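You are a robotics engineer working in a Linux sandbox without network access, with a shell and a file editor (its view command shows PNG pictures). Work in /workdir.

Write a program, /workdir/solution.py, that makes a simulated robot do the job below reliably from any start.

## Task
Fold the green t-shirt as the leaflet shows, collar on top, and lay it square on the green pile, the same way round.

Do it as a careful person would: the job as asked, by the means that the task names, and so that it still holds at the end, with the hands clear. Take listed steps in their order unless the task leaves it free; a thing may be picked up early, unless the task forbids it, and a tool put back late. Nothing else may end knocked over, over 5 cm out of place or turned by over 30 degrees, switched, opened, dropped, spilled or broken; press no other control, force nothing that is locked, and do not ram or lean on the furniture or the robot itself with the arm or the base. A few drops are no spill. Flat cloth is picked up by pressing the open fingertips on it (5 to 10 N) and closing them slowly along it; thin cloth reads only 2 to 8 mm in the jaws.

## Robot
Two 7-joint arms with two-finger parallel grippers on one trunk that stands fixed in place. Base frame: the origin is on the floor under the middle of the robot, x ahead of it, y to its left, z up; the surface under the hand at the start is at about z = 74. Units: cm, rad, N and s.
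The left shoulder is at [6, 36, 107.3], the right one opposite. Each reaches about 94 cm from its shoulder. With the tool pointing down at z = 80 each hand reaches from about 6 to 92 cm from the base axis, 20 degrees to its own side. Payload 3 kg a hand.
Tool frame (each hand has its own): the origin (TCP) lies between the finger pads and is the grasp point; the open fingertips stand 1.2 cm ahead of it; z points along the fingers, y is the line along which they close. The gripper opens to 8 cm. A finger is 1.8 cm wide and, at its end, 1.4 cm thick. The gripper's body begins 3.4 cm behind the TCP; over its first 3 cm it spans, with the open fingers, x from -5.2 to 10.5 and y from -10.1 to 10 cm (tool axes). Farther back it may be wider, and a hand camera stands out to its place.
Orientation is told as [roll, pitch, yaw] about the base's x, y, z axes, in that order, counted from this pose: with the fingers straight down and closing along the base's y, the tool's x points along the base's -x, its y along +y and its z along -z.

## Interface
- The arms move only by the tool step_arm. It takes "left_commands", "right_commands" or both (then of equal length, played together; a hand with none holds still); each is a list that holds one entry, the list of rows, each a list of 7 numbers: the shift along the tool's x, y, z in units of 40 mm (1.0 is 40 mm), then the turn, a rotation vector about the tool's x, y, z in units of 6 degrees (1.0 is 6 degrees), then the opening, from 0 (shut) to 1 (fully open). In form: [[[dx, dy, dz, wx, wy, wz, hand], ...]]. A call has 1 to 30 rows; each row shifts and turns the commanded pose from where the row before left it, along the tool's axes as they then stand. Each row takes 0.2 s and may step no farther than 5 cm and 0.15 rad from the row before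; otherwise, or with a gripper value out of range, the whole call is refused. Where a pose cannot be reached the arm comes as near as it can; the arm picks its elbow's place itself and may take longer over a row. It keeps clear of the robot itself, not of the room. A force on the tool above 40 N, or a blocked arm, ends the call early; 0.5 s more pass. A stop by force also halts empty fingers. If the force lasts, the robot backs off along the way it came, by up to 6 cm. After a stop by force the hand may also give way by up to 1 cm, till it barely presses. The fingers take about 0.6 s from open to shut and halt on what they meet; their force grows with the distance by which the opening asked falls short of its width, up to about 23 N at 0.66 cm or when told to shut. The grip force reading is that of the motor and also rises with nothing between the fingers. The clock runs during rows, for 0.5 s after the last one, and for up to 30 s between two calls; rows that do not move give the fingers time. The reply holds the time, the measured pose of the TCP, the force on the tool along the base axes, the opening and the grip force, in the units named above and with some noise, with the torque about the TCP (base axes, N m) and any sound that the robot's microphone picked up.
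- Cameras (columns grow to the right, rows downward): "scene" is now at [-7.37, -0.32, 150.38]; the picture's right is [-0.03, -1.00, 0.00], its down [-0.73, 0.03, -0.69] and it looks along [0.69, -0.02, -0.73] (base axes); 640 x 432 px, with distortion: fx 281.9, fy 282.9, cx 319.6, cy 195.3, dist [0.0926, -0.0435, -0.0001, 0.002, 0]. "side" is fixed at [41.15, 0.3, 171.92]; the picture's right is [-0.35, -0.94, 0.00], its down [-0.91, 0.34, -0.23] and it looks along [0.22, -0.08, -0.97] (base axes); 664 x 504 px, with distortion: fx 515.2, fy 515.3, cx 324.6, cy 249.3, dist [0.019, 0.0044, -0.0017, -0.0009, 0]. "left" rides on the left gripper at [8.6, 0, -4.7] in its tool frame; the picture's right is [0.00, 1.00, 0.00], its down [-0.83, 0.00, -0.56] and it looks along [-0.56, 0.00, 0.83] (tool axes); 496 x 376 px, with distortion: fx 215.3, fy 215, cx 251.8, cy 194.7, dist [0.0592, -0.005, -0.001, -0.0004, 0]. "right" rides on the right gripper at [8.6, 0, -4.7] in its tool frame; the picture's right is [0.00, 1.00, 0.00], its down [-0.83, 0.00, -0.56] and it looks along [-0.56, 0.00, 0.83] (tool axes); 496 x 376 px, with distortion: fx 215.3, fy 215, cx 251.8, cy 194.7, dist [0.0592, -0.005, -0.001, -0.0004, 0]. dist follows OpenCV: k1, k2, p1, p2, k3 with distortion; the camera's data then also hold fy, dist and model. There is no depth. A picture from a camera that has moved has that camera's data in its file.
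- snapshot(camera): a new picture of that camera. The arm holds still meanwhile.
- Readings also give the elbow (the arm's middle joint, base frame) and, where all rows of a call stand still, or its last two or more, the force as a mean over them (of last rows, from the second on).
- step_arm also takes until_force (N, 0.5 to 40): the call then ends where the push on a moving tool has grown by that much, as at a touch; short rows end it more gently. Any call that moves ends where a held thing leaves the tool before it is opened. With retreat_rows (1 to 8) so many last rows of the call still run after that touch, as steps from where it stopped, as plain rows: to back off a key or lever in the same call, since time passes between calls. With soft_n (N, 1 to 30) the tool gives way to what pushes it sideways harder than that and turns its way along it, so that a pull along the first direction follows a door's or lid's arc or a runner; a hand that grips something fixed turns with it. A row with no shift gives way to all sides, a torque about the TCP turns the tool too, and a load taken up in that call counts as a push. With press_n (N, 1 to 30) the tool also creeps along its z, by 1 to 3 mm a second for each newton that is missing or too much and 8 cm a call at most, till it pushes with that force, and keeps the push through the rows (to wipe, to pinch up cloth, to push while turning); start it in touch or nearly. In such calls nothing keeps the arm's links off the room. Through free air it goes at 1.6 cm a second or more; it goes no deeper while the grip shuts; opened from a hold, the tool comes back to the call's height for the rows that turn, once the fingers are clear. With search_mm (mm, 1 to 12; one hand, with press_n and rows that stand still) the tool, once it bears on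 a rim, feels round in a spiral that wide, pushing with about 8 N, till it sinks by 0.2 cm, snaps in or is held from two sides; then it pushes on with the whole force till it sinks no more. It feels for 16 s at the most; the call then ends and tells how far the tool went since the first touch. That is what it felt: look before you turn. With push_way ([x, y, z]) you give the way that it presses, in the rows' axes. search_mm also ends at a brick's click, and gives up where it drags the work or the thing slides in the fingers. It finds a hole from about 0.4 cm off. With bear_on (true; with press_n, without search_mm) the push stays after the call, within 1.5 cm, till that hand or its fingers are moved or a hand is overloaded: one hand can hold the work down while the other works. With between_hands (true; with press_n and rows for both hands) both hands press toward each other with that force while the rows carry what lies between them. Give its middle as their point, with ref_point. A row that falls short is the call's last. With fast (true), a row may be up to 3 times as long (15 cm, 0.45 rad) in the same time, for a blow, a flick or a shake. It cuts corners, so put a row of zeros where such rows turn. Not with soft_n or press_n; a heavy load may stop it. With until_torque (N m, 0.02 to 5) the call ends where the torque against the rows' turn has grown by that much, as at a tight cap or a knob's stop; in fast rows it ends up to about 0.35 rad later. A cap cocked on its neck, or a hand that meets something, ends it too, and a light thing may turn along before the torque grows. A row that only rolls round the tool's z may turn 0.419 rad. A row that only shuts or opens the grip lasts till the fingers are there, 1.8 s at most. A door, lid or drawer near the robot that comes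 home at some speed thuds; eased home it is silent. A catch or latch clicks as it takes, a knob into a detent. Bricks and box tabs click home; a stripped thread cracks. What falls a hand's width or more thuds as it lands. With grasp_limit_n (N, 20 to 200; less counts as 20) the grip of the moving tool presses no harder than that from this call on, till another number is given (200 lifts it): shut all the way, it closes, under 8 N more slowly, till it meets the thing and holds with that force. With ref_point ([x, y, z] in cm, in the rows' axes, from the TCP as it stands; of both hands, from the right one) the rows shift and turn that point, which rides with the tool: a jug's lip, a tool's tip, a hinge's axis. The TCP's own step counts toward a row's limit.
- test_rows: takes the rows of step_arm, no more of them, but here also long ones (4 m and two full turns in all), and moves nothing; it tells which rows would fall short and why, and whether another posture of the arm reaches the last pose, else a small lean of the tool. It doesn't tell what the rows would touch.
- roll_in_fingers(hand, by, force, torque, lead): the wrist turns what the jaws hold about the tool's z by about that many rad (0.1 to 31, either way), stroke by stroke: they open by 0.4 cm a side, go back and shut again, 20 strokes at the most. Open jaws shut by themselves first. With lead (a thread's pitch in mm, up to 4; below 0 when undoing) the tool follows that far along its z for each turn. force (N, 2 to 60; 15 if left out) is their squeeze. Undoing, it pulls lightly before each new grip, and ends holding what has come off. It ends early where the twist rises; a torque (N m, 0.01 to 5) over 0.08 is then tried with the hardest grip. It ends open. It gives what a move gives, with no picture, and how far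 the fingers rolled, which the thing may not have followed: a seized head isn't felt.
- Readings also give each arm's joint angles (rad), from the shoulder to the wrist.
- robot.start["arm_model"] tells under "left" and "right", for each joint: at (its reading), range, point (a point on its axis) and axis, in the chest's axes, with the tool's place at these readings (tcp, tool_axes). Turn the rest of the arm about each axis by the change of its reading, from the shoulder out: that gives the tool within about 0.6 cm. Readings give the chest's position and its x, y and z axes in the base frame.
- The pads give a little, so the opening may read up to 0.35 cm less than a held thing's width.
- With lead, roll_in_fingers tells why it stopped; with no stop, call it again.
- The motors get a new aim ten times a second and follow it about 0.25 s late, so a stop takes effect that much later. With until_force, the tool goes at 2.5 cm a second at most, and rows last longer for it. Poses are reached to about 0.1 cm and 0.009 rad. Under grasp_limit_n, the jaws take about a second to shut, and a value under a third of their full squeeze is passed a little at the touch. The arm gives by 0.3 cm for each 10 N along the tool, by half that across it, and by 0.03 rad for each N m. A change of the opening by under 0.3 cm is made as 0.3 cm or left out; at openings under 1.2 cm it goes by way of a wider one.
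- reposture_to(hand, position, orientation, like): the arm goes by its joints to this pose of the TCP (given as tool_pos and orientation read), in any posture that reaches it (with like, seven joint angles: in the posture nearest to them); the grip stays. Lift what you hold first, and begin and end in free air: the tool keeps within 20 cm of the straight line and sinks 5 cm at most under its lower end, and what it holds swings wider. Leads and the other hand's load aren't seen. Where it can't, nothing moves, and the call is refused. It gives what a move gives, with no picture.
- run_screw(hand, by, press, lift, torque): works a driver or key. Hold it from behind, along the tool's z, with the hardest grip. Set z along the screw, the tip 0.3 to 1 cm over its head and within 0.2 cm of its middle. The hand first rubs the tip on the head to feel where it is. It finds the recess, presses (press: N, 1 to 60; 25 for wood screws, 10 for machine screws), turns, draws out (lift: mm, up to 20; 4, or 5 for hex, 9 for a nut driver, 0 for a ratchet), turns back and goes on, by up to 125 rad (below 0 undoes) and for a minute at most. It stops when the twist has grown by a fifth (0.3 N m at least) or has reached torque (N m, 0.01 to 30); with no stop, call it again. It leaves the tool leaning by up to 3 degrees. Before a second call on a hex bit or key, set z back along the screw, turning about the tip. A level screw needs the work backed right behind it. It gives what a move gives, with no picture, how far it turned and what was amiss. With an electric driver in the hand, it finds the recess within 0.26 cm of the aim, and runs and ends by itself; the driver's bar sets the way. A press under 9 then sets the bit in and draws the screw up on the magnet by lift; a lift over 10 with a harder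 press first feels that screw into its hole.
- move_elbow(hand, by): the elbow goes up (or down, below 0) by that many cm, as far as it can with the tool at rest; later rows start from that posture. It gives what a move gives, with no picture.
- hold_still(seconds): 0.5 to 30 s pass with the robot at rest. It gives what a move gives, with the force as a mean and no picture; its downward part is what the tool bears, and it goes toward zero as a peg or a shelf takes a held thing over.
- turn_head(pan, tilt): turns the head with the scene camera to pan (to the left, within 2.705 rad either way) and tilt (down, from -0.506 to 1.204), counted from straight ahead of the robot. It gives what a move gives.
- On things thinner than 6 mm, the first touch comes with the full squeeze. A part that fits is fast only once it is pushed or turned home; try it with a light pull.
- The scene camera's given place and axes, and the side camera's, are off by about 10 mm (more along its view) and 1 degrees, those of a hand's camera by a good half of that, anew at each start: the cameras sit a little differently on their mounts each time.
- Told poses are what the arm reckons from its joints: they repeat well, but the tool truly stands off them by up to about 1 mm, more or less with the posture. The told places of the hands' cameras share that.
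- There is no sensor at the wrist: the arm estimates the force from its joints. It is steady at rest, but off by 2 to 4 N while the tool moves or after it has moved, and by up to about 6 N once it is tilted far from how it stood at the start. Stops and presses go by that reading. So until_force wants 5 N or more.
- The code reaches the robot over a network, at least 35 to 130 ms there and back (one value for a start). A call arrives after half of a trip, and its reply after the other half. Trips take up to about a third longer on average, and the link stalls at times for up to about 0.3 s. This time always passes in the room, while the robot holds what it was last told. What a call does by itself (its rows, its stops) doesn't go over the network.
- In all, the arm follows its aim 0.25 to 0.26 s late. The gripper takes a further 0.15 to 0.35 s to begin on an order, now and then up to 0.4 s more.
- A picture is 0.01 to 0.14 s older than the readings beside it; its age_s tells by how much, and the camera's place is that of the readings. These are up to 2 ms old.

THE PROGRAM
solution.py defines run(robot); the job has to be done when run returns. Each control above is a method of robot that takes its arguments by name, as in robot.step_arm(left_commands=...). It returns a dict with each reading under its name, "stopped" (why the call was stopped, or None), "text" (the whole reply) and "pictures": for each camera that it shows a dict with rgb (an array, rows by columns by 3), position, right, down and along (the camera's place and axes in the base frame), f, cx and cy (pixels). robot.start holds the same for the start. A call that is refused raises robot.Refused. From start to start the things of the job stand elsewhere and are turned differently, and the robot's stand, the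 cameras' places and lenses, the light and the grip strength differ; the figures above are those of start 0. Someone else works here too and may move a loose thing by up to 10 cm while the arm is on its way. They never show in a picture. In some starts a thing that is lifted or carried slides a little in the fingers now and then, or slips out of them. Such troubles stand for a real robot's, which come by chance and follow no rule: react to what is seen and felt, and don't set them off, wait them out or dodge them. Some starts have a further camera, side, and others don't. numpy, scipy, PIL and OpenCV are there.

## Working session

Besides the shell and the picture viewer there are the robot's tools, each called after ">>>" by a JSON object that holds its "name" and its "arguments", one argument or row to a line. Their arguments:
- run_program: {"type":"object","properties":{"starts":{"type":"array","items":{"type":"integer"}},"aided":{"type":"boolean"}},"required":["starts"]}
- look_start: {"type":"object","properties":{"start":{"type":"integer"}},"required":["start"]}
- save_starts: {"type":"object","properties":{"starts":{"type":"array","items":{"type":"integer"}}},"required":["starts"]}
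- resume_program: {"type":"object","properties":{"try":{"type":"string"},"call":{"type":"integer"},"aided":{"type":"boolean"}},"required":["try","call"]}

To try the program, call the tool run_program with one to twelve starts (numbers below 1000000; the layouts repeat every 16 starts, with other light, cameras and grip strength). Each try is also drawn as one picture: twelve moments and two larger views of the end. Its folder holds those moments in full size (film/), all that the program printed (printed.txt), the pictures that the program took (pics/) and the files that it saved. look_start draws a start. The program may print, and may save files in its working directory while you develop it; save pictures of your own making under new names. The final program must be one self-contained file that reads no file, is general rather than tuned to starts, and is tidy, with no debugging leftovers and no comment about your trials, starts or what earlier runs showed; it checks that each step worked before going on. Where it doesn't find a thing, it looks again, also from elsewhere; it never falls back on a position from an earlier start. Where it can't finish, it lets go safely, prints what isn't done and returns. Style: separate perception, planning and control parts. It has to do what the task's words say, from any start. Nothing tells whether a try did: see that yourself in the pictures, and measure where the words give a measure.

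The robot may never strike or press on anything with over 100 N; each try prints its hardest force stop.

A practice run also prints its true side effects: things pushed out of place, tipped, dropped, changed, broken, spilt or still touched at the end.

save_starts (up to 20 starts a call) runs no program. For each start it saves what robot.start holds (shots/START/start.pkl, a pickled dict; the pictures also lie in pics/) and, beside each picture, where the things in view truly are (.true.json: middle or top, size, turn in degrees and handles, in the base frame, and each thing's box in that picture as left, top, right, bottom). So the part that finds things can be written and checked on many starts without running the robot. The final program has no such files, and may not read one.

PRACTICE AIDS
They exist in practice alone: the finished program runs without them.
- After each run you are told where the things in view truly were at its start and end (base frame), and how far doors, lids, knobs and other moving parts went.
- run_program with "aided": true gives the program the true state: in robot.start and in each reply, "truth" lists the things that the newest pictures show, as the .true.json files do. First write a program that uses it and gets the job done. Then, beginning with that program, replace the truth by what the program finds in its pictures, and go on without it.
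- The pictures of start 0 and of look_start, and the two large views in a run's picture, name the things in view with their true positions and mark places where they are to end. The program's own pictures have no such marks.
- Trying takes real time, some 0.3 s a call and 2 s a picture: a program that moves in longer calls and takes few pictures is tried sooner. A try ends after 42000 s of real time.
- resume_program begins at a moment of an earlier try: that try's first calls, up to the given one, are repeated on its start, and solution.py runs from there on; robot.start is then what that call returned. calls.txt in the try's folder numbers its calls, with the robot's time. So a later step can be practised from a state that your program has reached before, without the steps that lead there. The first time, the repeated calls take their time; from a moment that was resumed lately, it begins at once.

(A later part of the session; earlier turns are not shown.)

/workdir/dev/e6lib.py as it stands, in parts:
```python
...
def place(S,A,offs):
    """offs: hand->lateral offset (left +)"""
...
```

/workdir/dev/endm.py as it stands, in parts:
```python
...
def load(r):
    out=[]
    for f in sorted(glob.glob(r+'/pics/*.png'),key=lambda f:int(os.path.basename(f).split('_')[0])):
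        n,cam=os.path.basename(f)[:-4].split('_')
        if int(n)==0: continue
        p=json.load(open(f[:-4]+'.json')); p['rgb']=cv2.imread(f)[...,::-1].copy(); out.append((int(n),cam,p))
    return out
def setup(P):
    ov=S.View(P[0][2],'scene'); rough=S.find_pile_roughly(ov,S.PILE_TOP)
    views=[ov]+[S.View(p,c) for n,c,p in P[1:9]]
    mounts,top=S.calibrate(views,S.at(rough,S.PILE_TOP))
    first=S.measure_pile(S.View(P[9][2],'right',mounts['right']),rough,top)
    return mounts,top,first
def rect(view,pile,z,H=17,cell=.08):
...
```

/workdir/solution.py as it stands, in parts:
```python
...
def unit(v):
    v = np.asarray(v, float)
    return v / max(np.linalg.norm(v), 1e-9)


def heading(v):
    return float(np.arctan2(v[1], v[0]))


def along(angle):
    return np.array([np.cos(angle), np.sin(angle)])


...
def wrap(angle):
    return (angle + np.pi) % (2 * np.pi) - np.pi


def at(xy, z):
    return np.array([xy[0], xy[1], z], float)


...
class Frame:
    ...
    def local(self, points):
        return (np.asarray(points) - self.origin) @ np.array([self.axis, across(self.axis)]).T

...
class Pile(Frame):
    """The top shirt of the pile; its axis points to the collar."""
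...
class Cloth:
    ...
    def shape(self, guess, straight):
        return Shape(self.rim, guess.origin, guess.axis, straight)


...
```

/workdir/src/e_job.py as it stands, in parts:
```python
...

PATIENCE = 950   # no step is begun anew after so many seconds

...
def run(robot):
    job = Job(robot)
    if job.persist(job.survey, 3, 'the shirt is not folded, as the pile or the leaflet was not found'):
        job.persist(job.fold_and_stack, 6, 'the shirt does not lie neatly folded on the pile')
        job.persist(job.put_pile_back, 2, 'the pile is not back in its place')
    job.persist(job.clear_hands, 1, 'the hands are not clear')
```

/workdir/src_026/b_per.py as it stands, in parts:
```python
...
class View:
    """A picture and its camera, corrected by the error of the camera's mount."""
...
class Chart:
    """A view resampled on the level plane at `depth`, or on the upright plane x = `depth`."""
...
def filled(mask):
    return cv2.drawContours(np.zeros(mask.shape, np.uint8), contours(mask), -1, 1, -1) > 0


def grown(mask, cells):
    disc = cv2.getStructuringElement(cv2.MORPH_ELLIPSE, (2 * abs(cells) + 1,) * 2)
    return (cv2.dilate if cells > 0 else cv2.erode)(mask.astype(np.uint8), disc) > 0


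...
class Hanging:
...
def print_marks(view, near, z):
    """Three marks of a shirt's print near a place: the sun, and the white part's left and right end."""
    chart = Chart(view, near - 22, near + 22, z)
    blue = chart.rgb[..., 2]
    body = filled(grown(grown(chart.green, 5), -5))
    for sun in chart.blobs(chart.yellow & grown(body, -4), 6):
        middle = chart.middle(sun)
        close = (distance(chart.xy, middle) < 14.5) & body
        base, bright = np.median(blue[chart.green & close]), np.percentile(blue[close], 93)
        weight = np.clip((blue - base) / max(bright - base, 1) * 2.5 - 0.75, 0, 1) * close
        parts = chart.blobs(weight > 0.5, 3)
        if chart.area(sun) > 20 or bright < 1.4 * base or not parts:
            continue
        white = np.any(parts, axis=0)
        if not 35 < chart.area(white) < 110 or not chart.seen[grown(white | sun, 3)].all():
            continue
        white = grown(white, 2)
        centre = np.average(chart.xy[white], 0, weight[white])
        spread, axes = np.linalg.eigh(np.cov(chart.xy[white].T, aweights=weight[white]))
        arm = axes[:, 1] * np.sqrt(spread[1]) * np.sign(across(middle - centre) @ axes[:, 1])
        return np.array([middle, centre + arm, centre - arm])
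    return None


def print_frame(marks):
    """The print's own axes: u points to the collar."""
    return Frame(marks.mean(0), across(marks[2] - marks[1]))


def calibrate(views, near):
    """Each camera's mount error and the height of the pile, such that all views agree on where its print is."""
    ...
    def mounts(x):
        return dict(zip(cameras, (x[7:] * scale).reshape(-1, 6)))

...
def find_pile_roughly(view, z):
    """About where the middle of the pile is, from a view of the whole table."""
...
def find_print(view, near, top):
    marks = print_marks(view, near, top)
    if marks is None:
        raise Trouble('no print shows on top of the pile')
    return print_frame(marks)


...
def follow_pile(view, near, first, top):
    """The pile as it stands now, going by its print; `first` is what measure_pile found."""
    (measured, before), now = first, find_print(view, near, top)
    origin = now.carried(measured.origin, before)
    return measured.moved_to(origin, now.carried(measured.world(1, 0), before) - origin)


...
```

View /tmp/a.png

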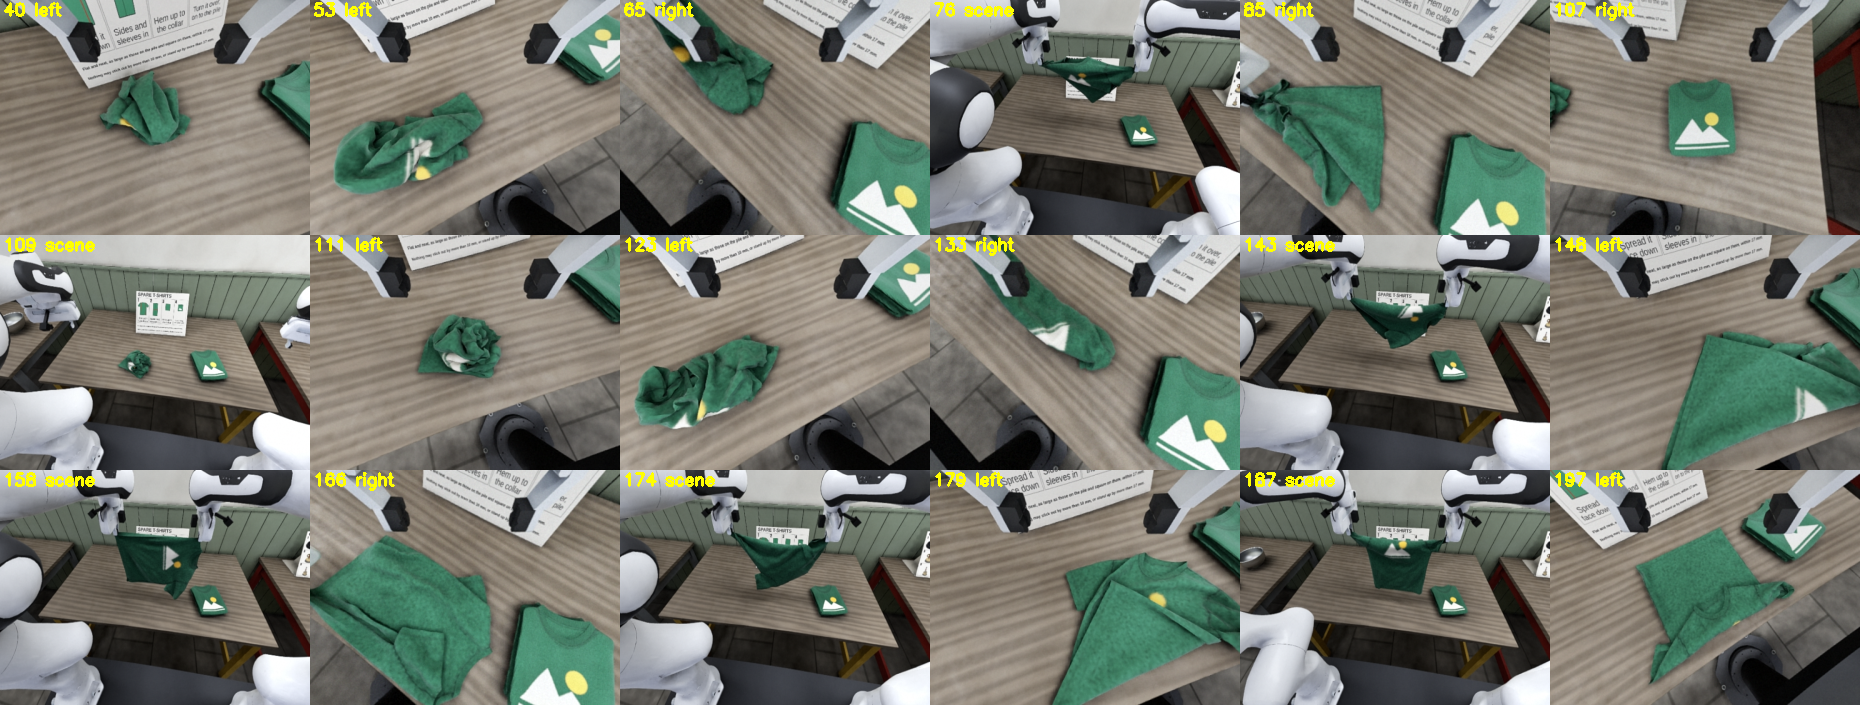

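```bash
cd /workdir; cat dev/mk.sh; python3 - <<'E'
p='src/b_per.py'; s=open(p).read()
a="    body = filled(grown(grown(chart.green, 5), -5))\n"
b="    body = grown(filled(grown(chart.green, 5)), -5)   # holds the print even where it touches an edge\n"
assert s.count(a)==1; open(p,'w').write(s.replace(a,b))
p='src/e_job.py'; s=open(p).read()
assert s.count('PATIENCE = 950 ')==1 and s.count('job.fold_and_stack, 6,')==1
open(p,'w').write(s.replace('PATIENCE = 950 ','PATIENCE = 1200 ').replace('job.fold_and_stack, 6,','job.fold_and_stack, 8,'))
E
sh dev/mk.sh; diff solution.py dev/solution_026.py
cd dev; cat > t24.py <<'E'
"""old against new print_marks on every saved picture of run 026 and the saved starts"""
import importlib.util, glob, pickle
from endm import *
spec=importlib.util.spec_from_file_location('O','/workdir/dev/solution_026.py'); O=importlib.util.module_from_spec(spec); spec.loader.exec_module(O)
n=same=0
for r in sorted(glob.glob('/workdir/runs/026_start*')):
    P=load(r); mounts,top,first=setup(P)
    rough=S.find_pile_roughly(S.View(P[0][2],'scene'),78); ro=O.find_pile_roughly(O.View(P[0][2],'scene'),78)
    mo,to=O.calibrate([O.View(p,c) for _,c,p in P[:9]],O.at(ro,78))
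    print(r[-3:],'rough diff',np.abs(rough-ro).max().round(3),'top',round(top-to,3),'mount',max(np.abs(mounts[c]-mo[c]).max() for c in mo).round(4))
    for k,c,p in P:
        v=S.View(p,c,mounts[c]); near=rough if c=='scene' or k<26 else v.place[:2]+v.axes[:2,2]*(v.place[2]-top)/-v.axes[2,2]
        if np.abs(near).max()>120: continue
        a,b=S.print_marks(v,near,top),O.print_marks(v,near,top)
        if a is None and b is None: continue
        n+=1
        if a is None or b is None or np.abs(a-b).max()>.05: print('   ',k,c,'new',None if a is None else a.mean(0).round(1),'old',None if b is None else b.mean(0).round(1))
        else: same+=1
print(n,same)
for f in sorted(glob.glob('/workdir/shots/*/start.pkl')):
    p=pickle.load(open(f,'rb'))['pictures']['scene']; res=[]
    for M in (S,O):
        try: res.append(M.find_pile_roughly(M.View(p,'scene'),78))
        except M.Trouble: res.append(np.array([0,0]))
    if np.abs(res[0]-res[1]).max()>.05: print(f,res)
r='/workdir/runs/026_start109'; P=load(r); mounts,top,first=setup(P); D={n:S.View(p,c,mounts[c]) for n,c,p in P}
pile=S.follow_pile(D[322],first[0].origin+[0,8],first,top); pr=S.find_print(D[335],pile.origin,top+2)
print('109 askew',S.wrap(S.heading(pr.axis)-S.heading(pile.axis)-S.heading(first[1].axis)+S.heading(first[0].axis)))
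E
python3 t24.py
```

```text
#!/bin/sh
cd /workdir/src
if [ -z "$1" ]; then cat a_head.py b_per.py c_plan.py d_ctl.py e_job.py > ../solution.py
else cat a_head.py b_per.py c_plan.py d_ctl.py e_job.py ../dev/zdev.py ../dev/$1.py > ../solution.py; fi
python3 -c "compile(open('/workdir/solution.py').read(),'s','exec')"
324c324
<     body = grown(filled(grown(chart.green, 5)), -5)   # holds the print even where it touches an edge
---
>     body = filled(grown(grown(chart.green, 5), -5))
892c892
< PATIENCE = 1200   # no step is begun anew after so many seconds
---
> PATIENCE = 950   # no step is begun anew after so many seconds
1345c1345
<         job.persist(job.fold_and_stack, 8, 'the shirt does not lie neatly folded on the pile')
---
>         job.persist(job.fold_and_stack, 6, 'the shirt does not lie neatly folded on the pile')
100 rough diff 0.0 top 0.0 mount 0.0
101 rough diff 0.0 top 0.0 mount 0.0
    39 scene new [ 35.9 -41.8] old None
    75 scene new [ 35.9 -41.8] old None
    90 scene new [ 35.9 -41.8] old None
102 rough diff 0.0 top 0.0 mount 0.0
    9 right new [ 46.3 -32.6] old None
103 rough diff 0.0 top 0.0 mount 0.0
104 rough diff 0.0 top 0.0 mount 0.0
    11 right new [ 38.3 -34.5] old None
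105 rough diff 0.0 top 0.0 mount 0.0
106 rough diff 0.0 top 0.0 mount 0.0
107 rough diff 0.0 top 0.0 mount 0.0
108 rough diff 0.0 top -0.004 mount 0.0697
    19 left new [ 48.  -29.8] old None
109 rough diff 0.0 top 0.0 mount 0.0
    335 right new [ 40.6 -39.7] old None
110 rough diff 0.0 top 0.0 mount 0.0
111 rough diff 0.0 top 0.0 mount 0.0
270 263
109 askew -0.08427432702690085
```

```bash
cd /workdir/dev; cat > t25.py <<'E'
from endm import *
ims=[]
for s,k in ((102,9),(104,11),(108,19),(101,39)):
    P=load(f'/workdir/runs/026_start{s}'); mounts,top,first=setup(P); c,p=[(c,p) for n,c,p in P if n==k][0]
    v=S.View(p,c,mounts[c]); near=first[0].origin if s!=101 else np.array([38.,-41])
    ch=S.Chart(v,near-22,near+22,top); m=S.print_marks(v,near,top)
    im=np.ascontiguousarray(cv2.resize(ch.rgb[::-1,::-1,::-1].astype(np.uint8),(440,440)))
    for q in m: cv2.circle(im,(int((near[1]+22-q[1])*10),int((near[0]+22-q[0])*10)),3,(0,0,255),-1)
    ims.append(im); print(s,S.print_frame(m).origin.round(2),first[1].origin.round(2))
cv2.imwrite('/tmp/a.png',np.hstack(ims))
E
python3 t25.py
```

```text
102 [ 46.35 -32.57] [ 46.26 -32.53]
104 [ 38.33 -34.48] [ 38.22 -34.35]
108 [ 48.02 -29.81] [ 48.   -29.75]
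101 [ 35.92 -41.84] [ 30.69 -26.64]
```

View /tmp/a.png

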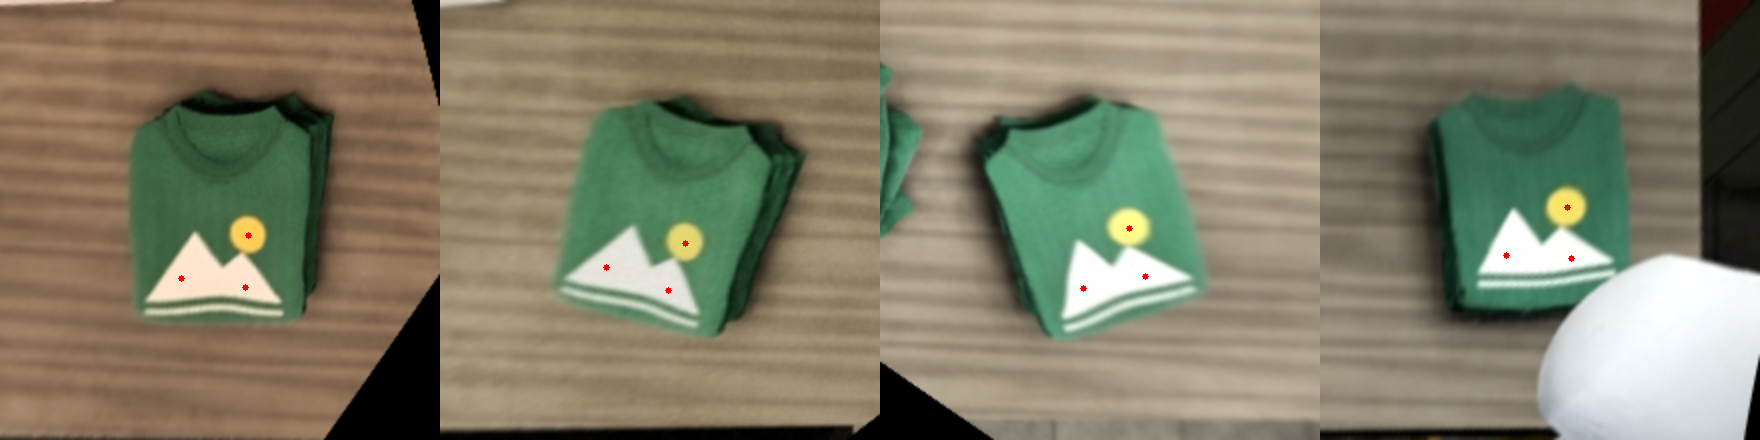

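```bash
cd /workdir; cp solution.py dev/solution_027.py; cp -r src src_027; awk 'length>120' solution.py | wc -l
```

```text
0
```

>>> {"name": "run_program", "arguments": {
  "starts": [112,113,114,115,116,119,120,122,123,125,126,127]
}}

```text
start 112: the program ran to its end; ended at 462 s after 238 calls; force stops 0; side effects: none; picture: runs/027_start112/film.png
truly, at the start (base frame, cm): green t-shirt middle [60.9, -0.6, 76.8], its own corners (two of the hem, then the upper outer ends) [[58.2, -6.6, 74.2], [67.3, -5.0, 74.2], [70.4, -2.3, 74.1], [52.1, -3.9, 74.1]], the middle of its top edge [64.2, 9.0, 74.2], 20% lying open; folded green t-shirt middle [48.6, -24.8, 77.1], turned -64.0 degrees; folded green t-shirt middle [49.8, -25.3, 75.0], turned -67.0 degrees
truly, at the end (base frame, cm): green t-shirt middle [46.8, -25.4, 79.7], its own corners (two of the hem, then the upper outer ends) [[53.6, -17.3, 78.8], [54.1, -25.3, 80.2], [50.2, -28.5, 80.3], [48.5, -20.6, 80.2]], the middle of its top edge [56.5, -19.8, 78.3], 27% lying open; folded green t-shirt middle [48.6, -24.8, 77.1], turned -64.0 degrees; folded green t-shirt middle [49.8, -25.3, 75.0], turned -67.0 degrees
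fold_and_stack: the shirt does not lie square on the pile

start 113: the program ran to its end; ended at 245 s after 139 calls; force stops 0; side effects: none; picture: runs/027_start113/film.png
truly, at the start (base frame, cm): green t-shirt middle [70.0, 15.3, 76.8], its own corners (two of the hem, then the upper outer ends) [[70.2, 8.8, 74.2], [77.7, 14.1, 74.2], [79.3, 17.9, 74.1], [63.5, 8.6, 74.1]], the middle of its top edge [68.9, 25.5, 74.2], 21% lying open; folded green t-shirt middle [66.6, -20.5, 77.1], turned -93.0 degrees; folded green t-shirt middle [67.6, -21.7, 75.0], turned -95.0 degrees; t-shirt leaflet middle [97.0, 9.4, 87.3], turned -91.0 degrees
truly, at the end (base frame, cm): green t-shirt middle [64.2, -19.8, 79.8], its own corners (two of the hem, then the upper outer ends) [[71.6, -17.2, 78.7], [70.8, -24.2, 78.6], [69.0, -16.8, 80.4], [70.8, -16.7, 79.0]], the middle of its top edge [75.9, -19.9, 78.6], 27% lying open

start 114: the program ran to its end; ended at 254 s after 137 calls; force stops 0; side effects: none; picture: runs/027_start114/film.png
truly, at the start (base frame, cm): green t-shirt middle [52.1, 21.4, 76.8], its own corners (two of the hem, then the upper outer ends) [[49.1, 15.6, 74.2], [58.3, 16.7, 74.2], [61.5, 19.2, 74.1], [43.2, 18.7, 74.1]], the middle of its top edge [56.0, 30.8, 74.2], 20% lying open; folded green t-shirt middle [42.7, -4.1, 77.1], turned -84.0 degrees; t-shirt leaflet middle [84.3, 21.6, 87.3], turned -82.0 degrees; folded green t-shirt middle [44.1, -4.4, 75.0], turned -87.0 degrees
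truly, at the end (base frame, cm): green t-shirt middle [40.8, -4.5, 79.7], its own corners (two of the hem, then the upper outer ends) [[46.4, -1.3, 78.6], [46.5, -11.0, 78.5], [45.8, -1.7, 79.5], [42.6, -4.3, 80.2]], the middle of its top edge [53.0, -5.0, 78.3], 29% lying open

start 115: the program ran to its end; ended at 239 s after 127 calls; force stops 0; side effects: none; picture: runs/027_start115/film.png
truly, at the start (base frame, cm): green t-shirt middle [68.4, 25.9, 76.8], its own corners (two of the hem, then the upper outer ends) [[64.9, 20.3, 74.2], [74.1, 20.6, 74.2], [77.6, 22.7, 74.1], [59.3, 24.0, 74.1]], the middle of its top edge [73.2, 34.8, 74.2], 21% lying open; folded green t-shirt middle [59.6, -4.9, 77.1], turned -107.0 degrees; folded green t-shirt middle [60.2, -5.9, 75.0], turned -110.0 degrees; t-shirt leaflet middle [91.8, 11.0, 87.3], turned -80.0 degrees
truly, at the end (base frame, cm): green t-shirt middle [58.8, -5.7, 79.5], its own corners (two of the hem, then the upper outer ends) [[67.3, -5.4, 78.8], [63.1, -14.0, 78.8], [65.7, -5.8, 80.4], [62.7, -11.4, 79.3]], the middle of its top edge [70.5, -9.4, 78.3], 29% lying open

start 116: the program ran to its end; ended at 249 s after 140 calls; force stops 0; side effects: none; picture: runs/027_start116/film.png
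truly, at the start (base frame, cm): green t-shirt middle [59.9, 23.0, 76.8], its own corners (two of the hem, then the upper outer ends) [[59.0, 16.5, 74.2], [67.3, 20.5, 74.2], [69.5, 23.9, 74.1], [52.4, 17.5, 74.1]], the middle of its top edge [60.6, 33.1, 74.2], 20% lying open; folded green t-shirt middle [47.4, -2.2, 77.1], turned -108.0 degrees; folded green t-shirt middle [48.0, -3.2, 75.0], turned -110.0 degrees; t-shirt leaflet middle [80.4, 8.7, 87.3], turned -96.0 degrees
truly, at the end (base frame, cm): green t-shirt middle [45.3, -2.4, 79.5], its own corners (two of the hem, then the upper outer ends) [[53.9, -2.2, 79.2], [45.5, -9.9, 79.3], [49.5, -7.2, 78.5], [49.3, -5.4, 78.5]], the middle of its top edge [56.0, -9.1, 78.4], 31% lying open

start 119: the program ran to its end; ended at 250 s after 135 calls; force stops 0; side effects: none; picture: runs/027_start119/film.png
truly, at the start (base frame, cm): green t-shirt middle [58.2, 27.1, 76.8], its own corners (two of the hem, then the upper outer ends) [[54.3, 21.8, 74.2], [63.5, 21.5, 74.2], [67.1, 23.4, 74.1], [48.9, 25.8, 74.1]], the middle of its top edge [63.5, 35.8, 74.2], 20% lying open; folded green t-shirt middle [50.5, -7.4, 77.1], turned -76.0 degrees; folded green t-shirt middle [51.9, -7.3, 75.0], turned -79.0 degrees
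truly, at the end (base frame, cm): green t-shirt middle [49.8, -8.5, 79.5], its own corners (two of the hem, then the upper outer ends) [[56.8, -2.6, 78.6], [58.4, -14.2, 78.7], [54.6, -4.4, 79.7], [55.6, -12.4, 79.1]], the middle of its top edge [61.8, -7.2, 78.3], 29% lying open

start 120: the program ran to its end; ended at 264 s after 141 calls; force stops 0; side effects: none; picture: runs/027_start120/film.png
truly, at the start (base frame, cm): green t-shirt middle [46.2, 5.5, 76.8], its own corners (two of the hem, then the upper outer ends) [[45.8, -1.0, 74.2], [53.7, 3.7, 74.2], [55.7, 7.3, 74.1], [39.1, -0.6, 74.1]], the middle of its top edge [46.0, 15.7, 74.2], 20% lying open; t-shirt leaflet middle [73.3, 6.6, 87.3], turned -84.0 degrees; folded green t-shirt middle [43.1, -35.2, 77.1], turned -106.0 degrees; folded green t-shirt middle [43.7, -36.3, 75.0], turned -109.0 degrees
truly, at the end (base frame, cm): green t-shirt middle [43.5, -34.9, 79.6], its own corners (two of the hem, then the upper outer ends) [[51.3, -32.7, 78.9], [47.9, -42.5, 79.6], [45.3, -39.0, 79.2], [46.4, -30.4, 79.4]], the middle of its top edge [54.9, -38.5, 78.3], 29% lying open; folded green t-shirt middle [44.6, -35.6, 77.1], turned -106.0 degrees; folded green t-shirt middle [44.8, -36.6, 75.0], turned -108.0 degrees

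start 122: the program ran to its end; ended at 265 s after 145 calls; force stops 0; side effects: none; picture: runs/027_start122/film.png
truly, at the start (base frame, cm): green t-shirt middle [68.8, 15.4, 76.8], its own corners (two of the hem, then the upper outer ends) [[68.1, 8.9, 74.2], [76.3, 13.1, 74.2], [78.4, 16.5, 74.1], [61.4, 9.7, 74.1]], the middle of its top edge [69.3, 25.5, 74.2], 20% lying open; folded green t-shirt middle [53.8, -17.2, 77.1], turned -75.0 degrees; folded green t-shirt middle [55.1, -17.0, 75.0], turned -78.0 degrees
truly, at the end (base frame, cm): green t-shirt middle [52.7, -17.6, 79.4], its own corners (two of the hem, then the upper outer ends) [[58.4, -10.3, 79.1], [62.0, -23.5, 78.7], [57.4, -13.5, 79.5], [59.2, -19.9, 78.6]], the middle of its top edge [64.3, -15.0, 78.3], 30% lying open

start 123: the program ran to its end; ended at 534 s after 288 calls; force stops 0; side effects: none; picture: runs/027_start123/film.png
truly, at the start (base frame, cm): green t-shirt middle [42.3, 25.7, 76.8], its own corners (two of the hem, then the upper outer ends) [[39.9, 19.6, 74.2], [48.9, 21.6, 74.2], [51.9, 24.3, 74.1], [33.7, 22.1, 74.1]], the middle of its top edge [45.3, 35.4, 74.2], 20% lying open; folded green t-shirt middle [36.9, -5.8, 77.1], turned -106.0 degrees; folded green t-shirt middle [37.6, -6.9, 75.0], turned -109.0 degrees
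truly, at the end (base frame, cm): green t-shirt middle [34.9, -5.8, 79.6], its own corners (two of the hem, then the upper outer ends) [[40.6, -4.8, 78.6], [35.2, -13.6, 79.2], [37.1, -10.7, 78.4], [42.2, -4.4, 78.3]], the middle of its top edge [47.7, -9.5, 78.3], 30% lying open
fold_and_stack: the shirt does not lie square on the pile

start 125: the program ran to its end; ended at 259 s after 152 calls; force stops 0; side effects: none; picture: runs/027_start125/film.png
truly, at the start (base frame, cm): green t-shirt middle [46.5, -10.2, 76.8], its own corners (two of the hem, then the upper outer ends) [[46.8, -16.7, 74.2], [54.2, -11.2, 74.2], [55.8, -7.5, 74.1], [40.1, -17.0, 74.1]], the middle of its top edge [45.3, -0.1, 74.2], 20% lying open; folded green t-shirt middle [42.4, -44.5, 77.1], turned -89.0 degrees; t-shirt leaflet middle [71.8, -23.1, 87.3], turned -92.0 degrees; folded green t-shirt middle [43.5, -45.3, 75.0], turned -92.0 degrees
truly, at the end (base frame, cm): green t-shirt middle [40.6, -44.1, 79.7], its own corners (two of the hem, then the upper outer ends) [[47.8, -39.2, 79.2], [46.3, -47.0, 79.1], [45.6, -49.2, 78.7], [47.0, -39.8, 79.5]], the middle of its top edge [53.2, -43.0, 78.3], 28% lying open; folded green t-shirt middle [42.1, -44.1, 77.1], turned -86.0 degrees; folded green t-shirt middle [43.5, -44.1, 75.0], turned -87.0 degrees

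start 126: the program ran to its end; ended at 259 s after 142 calls; force stops 0; side effects: none; picture: runs/027_start126/film.png
truly, at the start (base frame, cm): green t-shirt middle [65.9, 28.3, 76.8], its own corners (two of the hem, then the upper outer ends) [[64.9, 21.8, 74.2], [73.2, 25.7, 74.2], [75.5, 29.1, 74.1], [58.3, 22.9, 74.1]], the middle of its top edge [66.7, 38.4, 74.2], 21% lying open; folded green t-shirt middle [59.5, -1.1, 77.1], turned -57.0 degrees; folded green t-shirt middle [60.7, -1.5, 75.0], turned -59.0 degrees
truly, at the end (base frame, cm): green t-shirt middle [58.2, -2.5, 79.5], its own corners (two of the hem, then the upper outer ends) [[61.6, 7.3, 78.6], [66.1, -2.6, 78.7], [63.2, 1.5, 79.1], [65.4, -1.2, 78.4]], the middle of its top edge [69.4, 3.2, 78.3], 29% lying open

start 127: the program ran to its end; ended at 262 s after 154 calls; force stops 0; side effects: none; picture: runs/027_start127/film.png
truly, at the start (base frame, cm): green t-shirt middle [59.3, -17.2, 76.8], its own corners (two of the hem, then the upper outer ends) [[56.7, -23.2, 74.2], [65.7, -21.6, 74.2], [68.8, -19.0, 74.1], [50.6, -20.4, 74.1]], the middle of its top edge [62.8, -7.6, 74.2], 20% lying open; folded green t-shirt middle [53.7, -43.9, 77.1], turned -108.0 degrees; folded green t-shirt middle [54.3, -44.9, 75.0], turned -110.0 degrees
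truly, at the end (base frame, cm): green t-shirt middle [52.2, -42.8, 79.6], its own corners (two of the hem, then the upper outer ends) [[58.7, -40.5, 78.7], [57.0, -49.7, 78.7], [58.9, -39.4, 80.0], [57.5, -43.5, 79.3]], the middle of its top edge [64.9, -45.5, 78.0], 29% lying open; folded green t-shirt middle [53.2, -43.3, 77.1], turned -103.0 degrees; folded green t-shirt middle [53.6, -44.4, 75.0], turned -105.0 degrees
```

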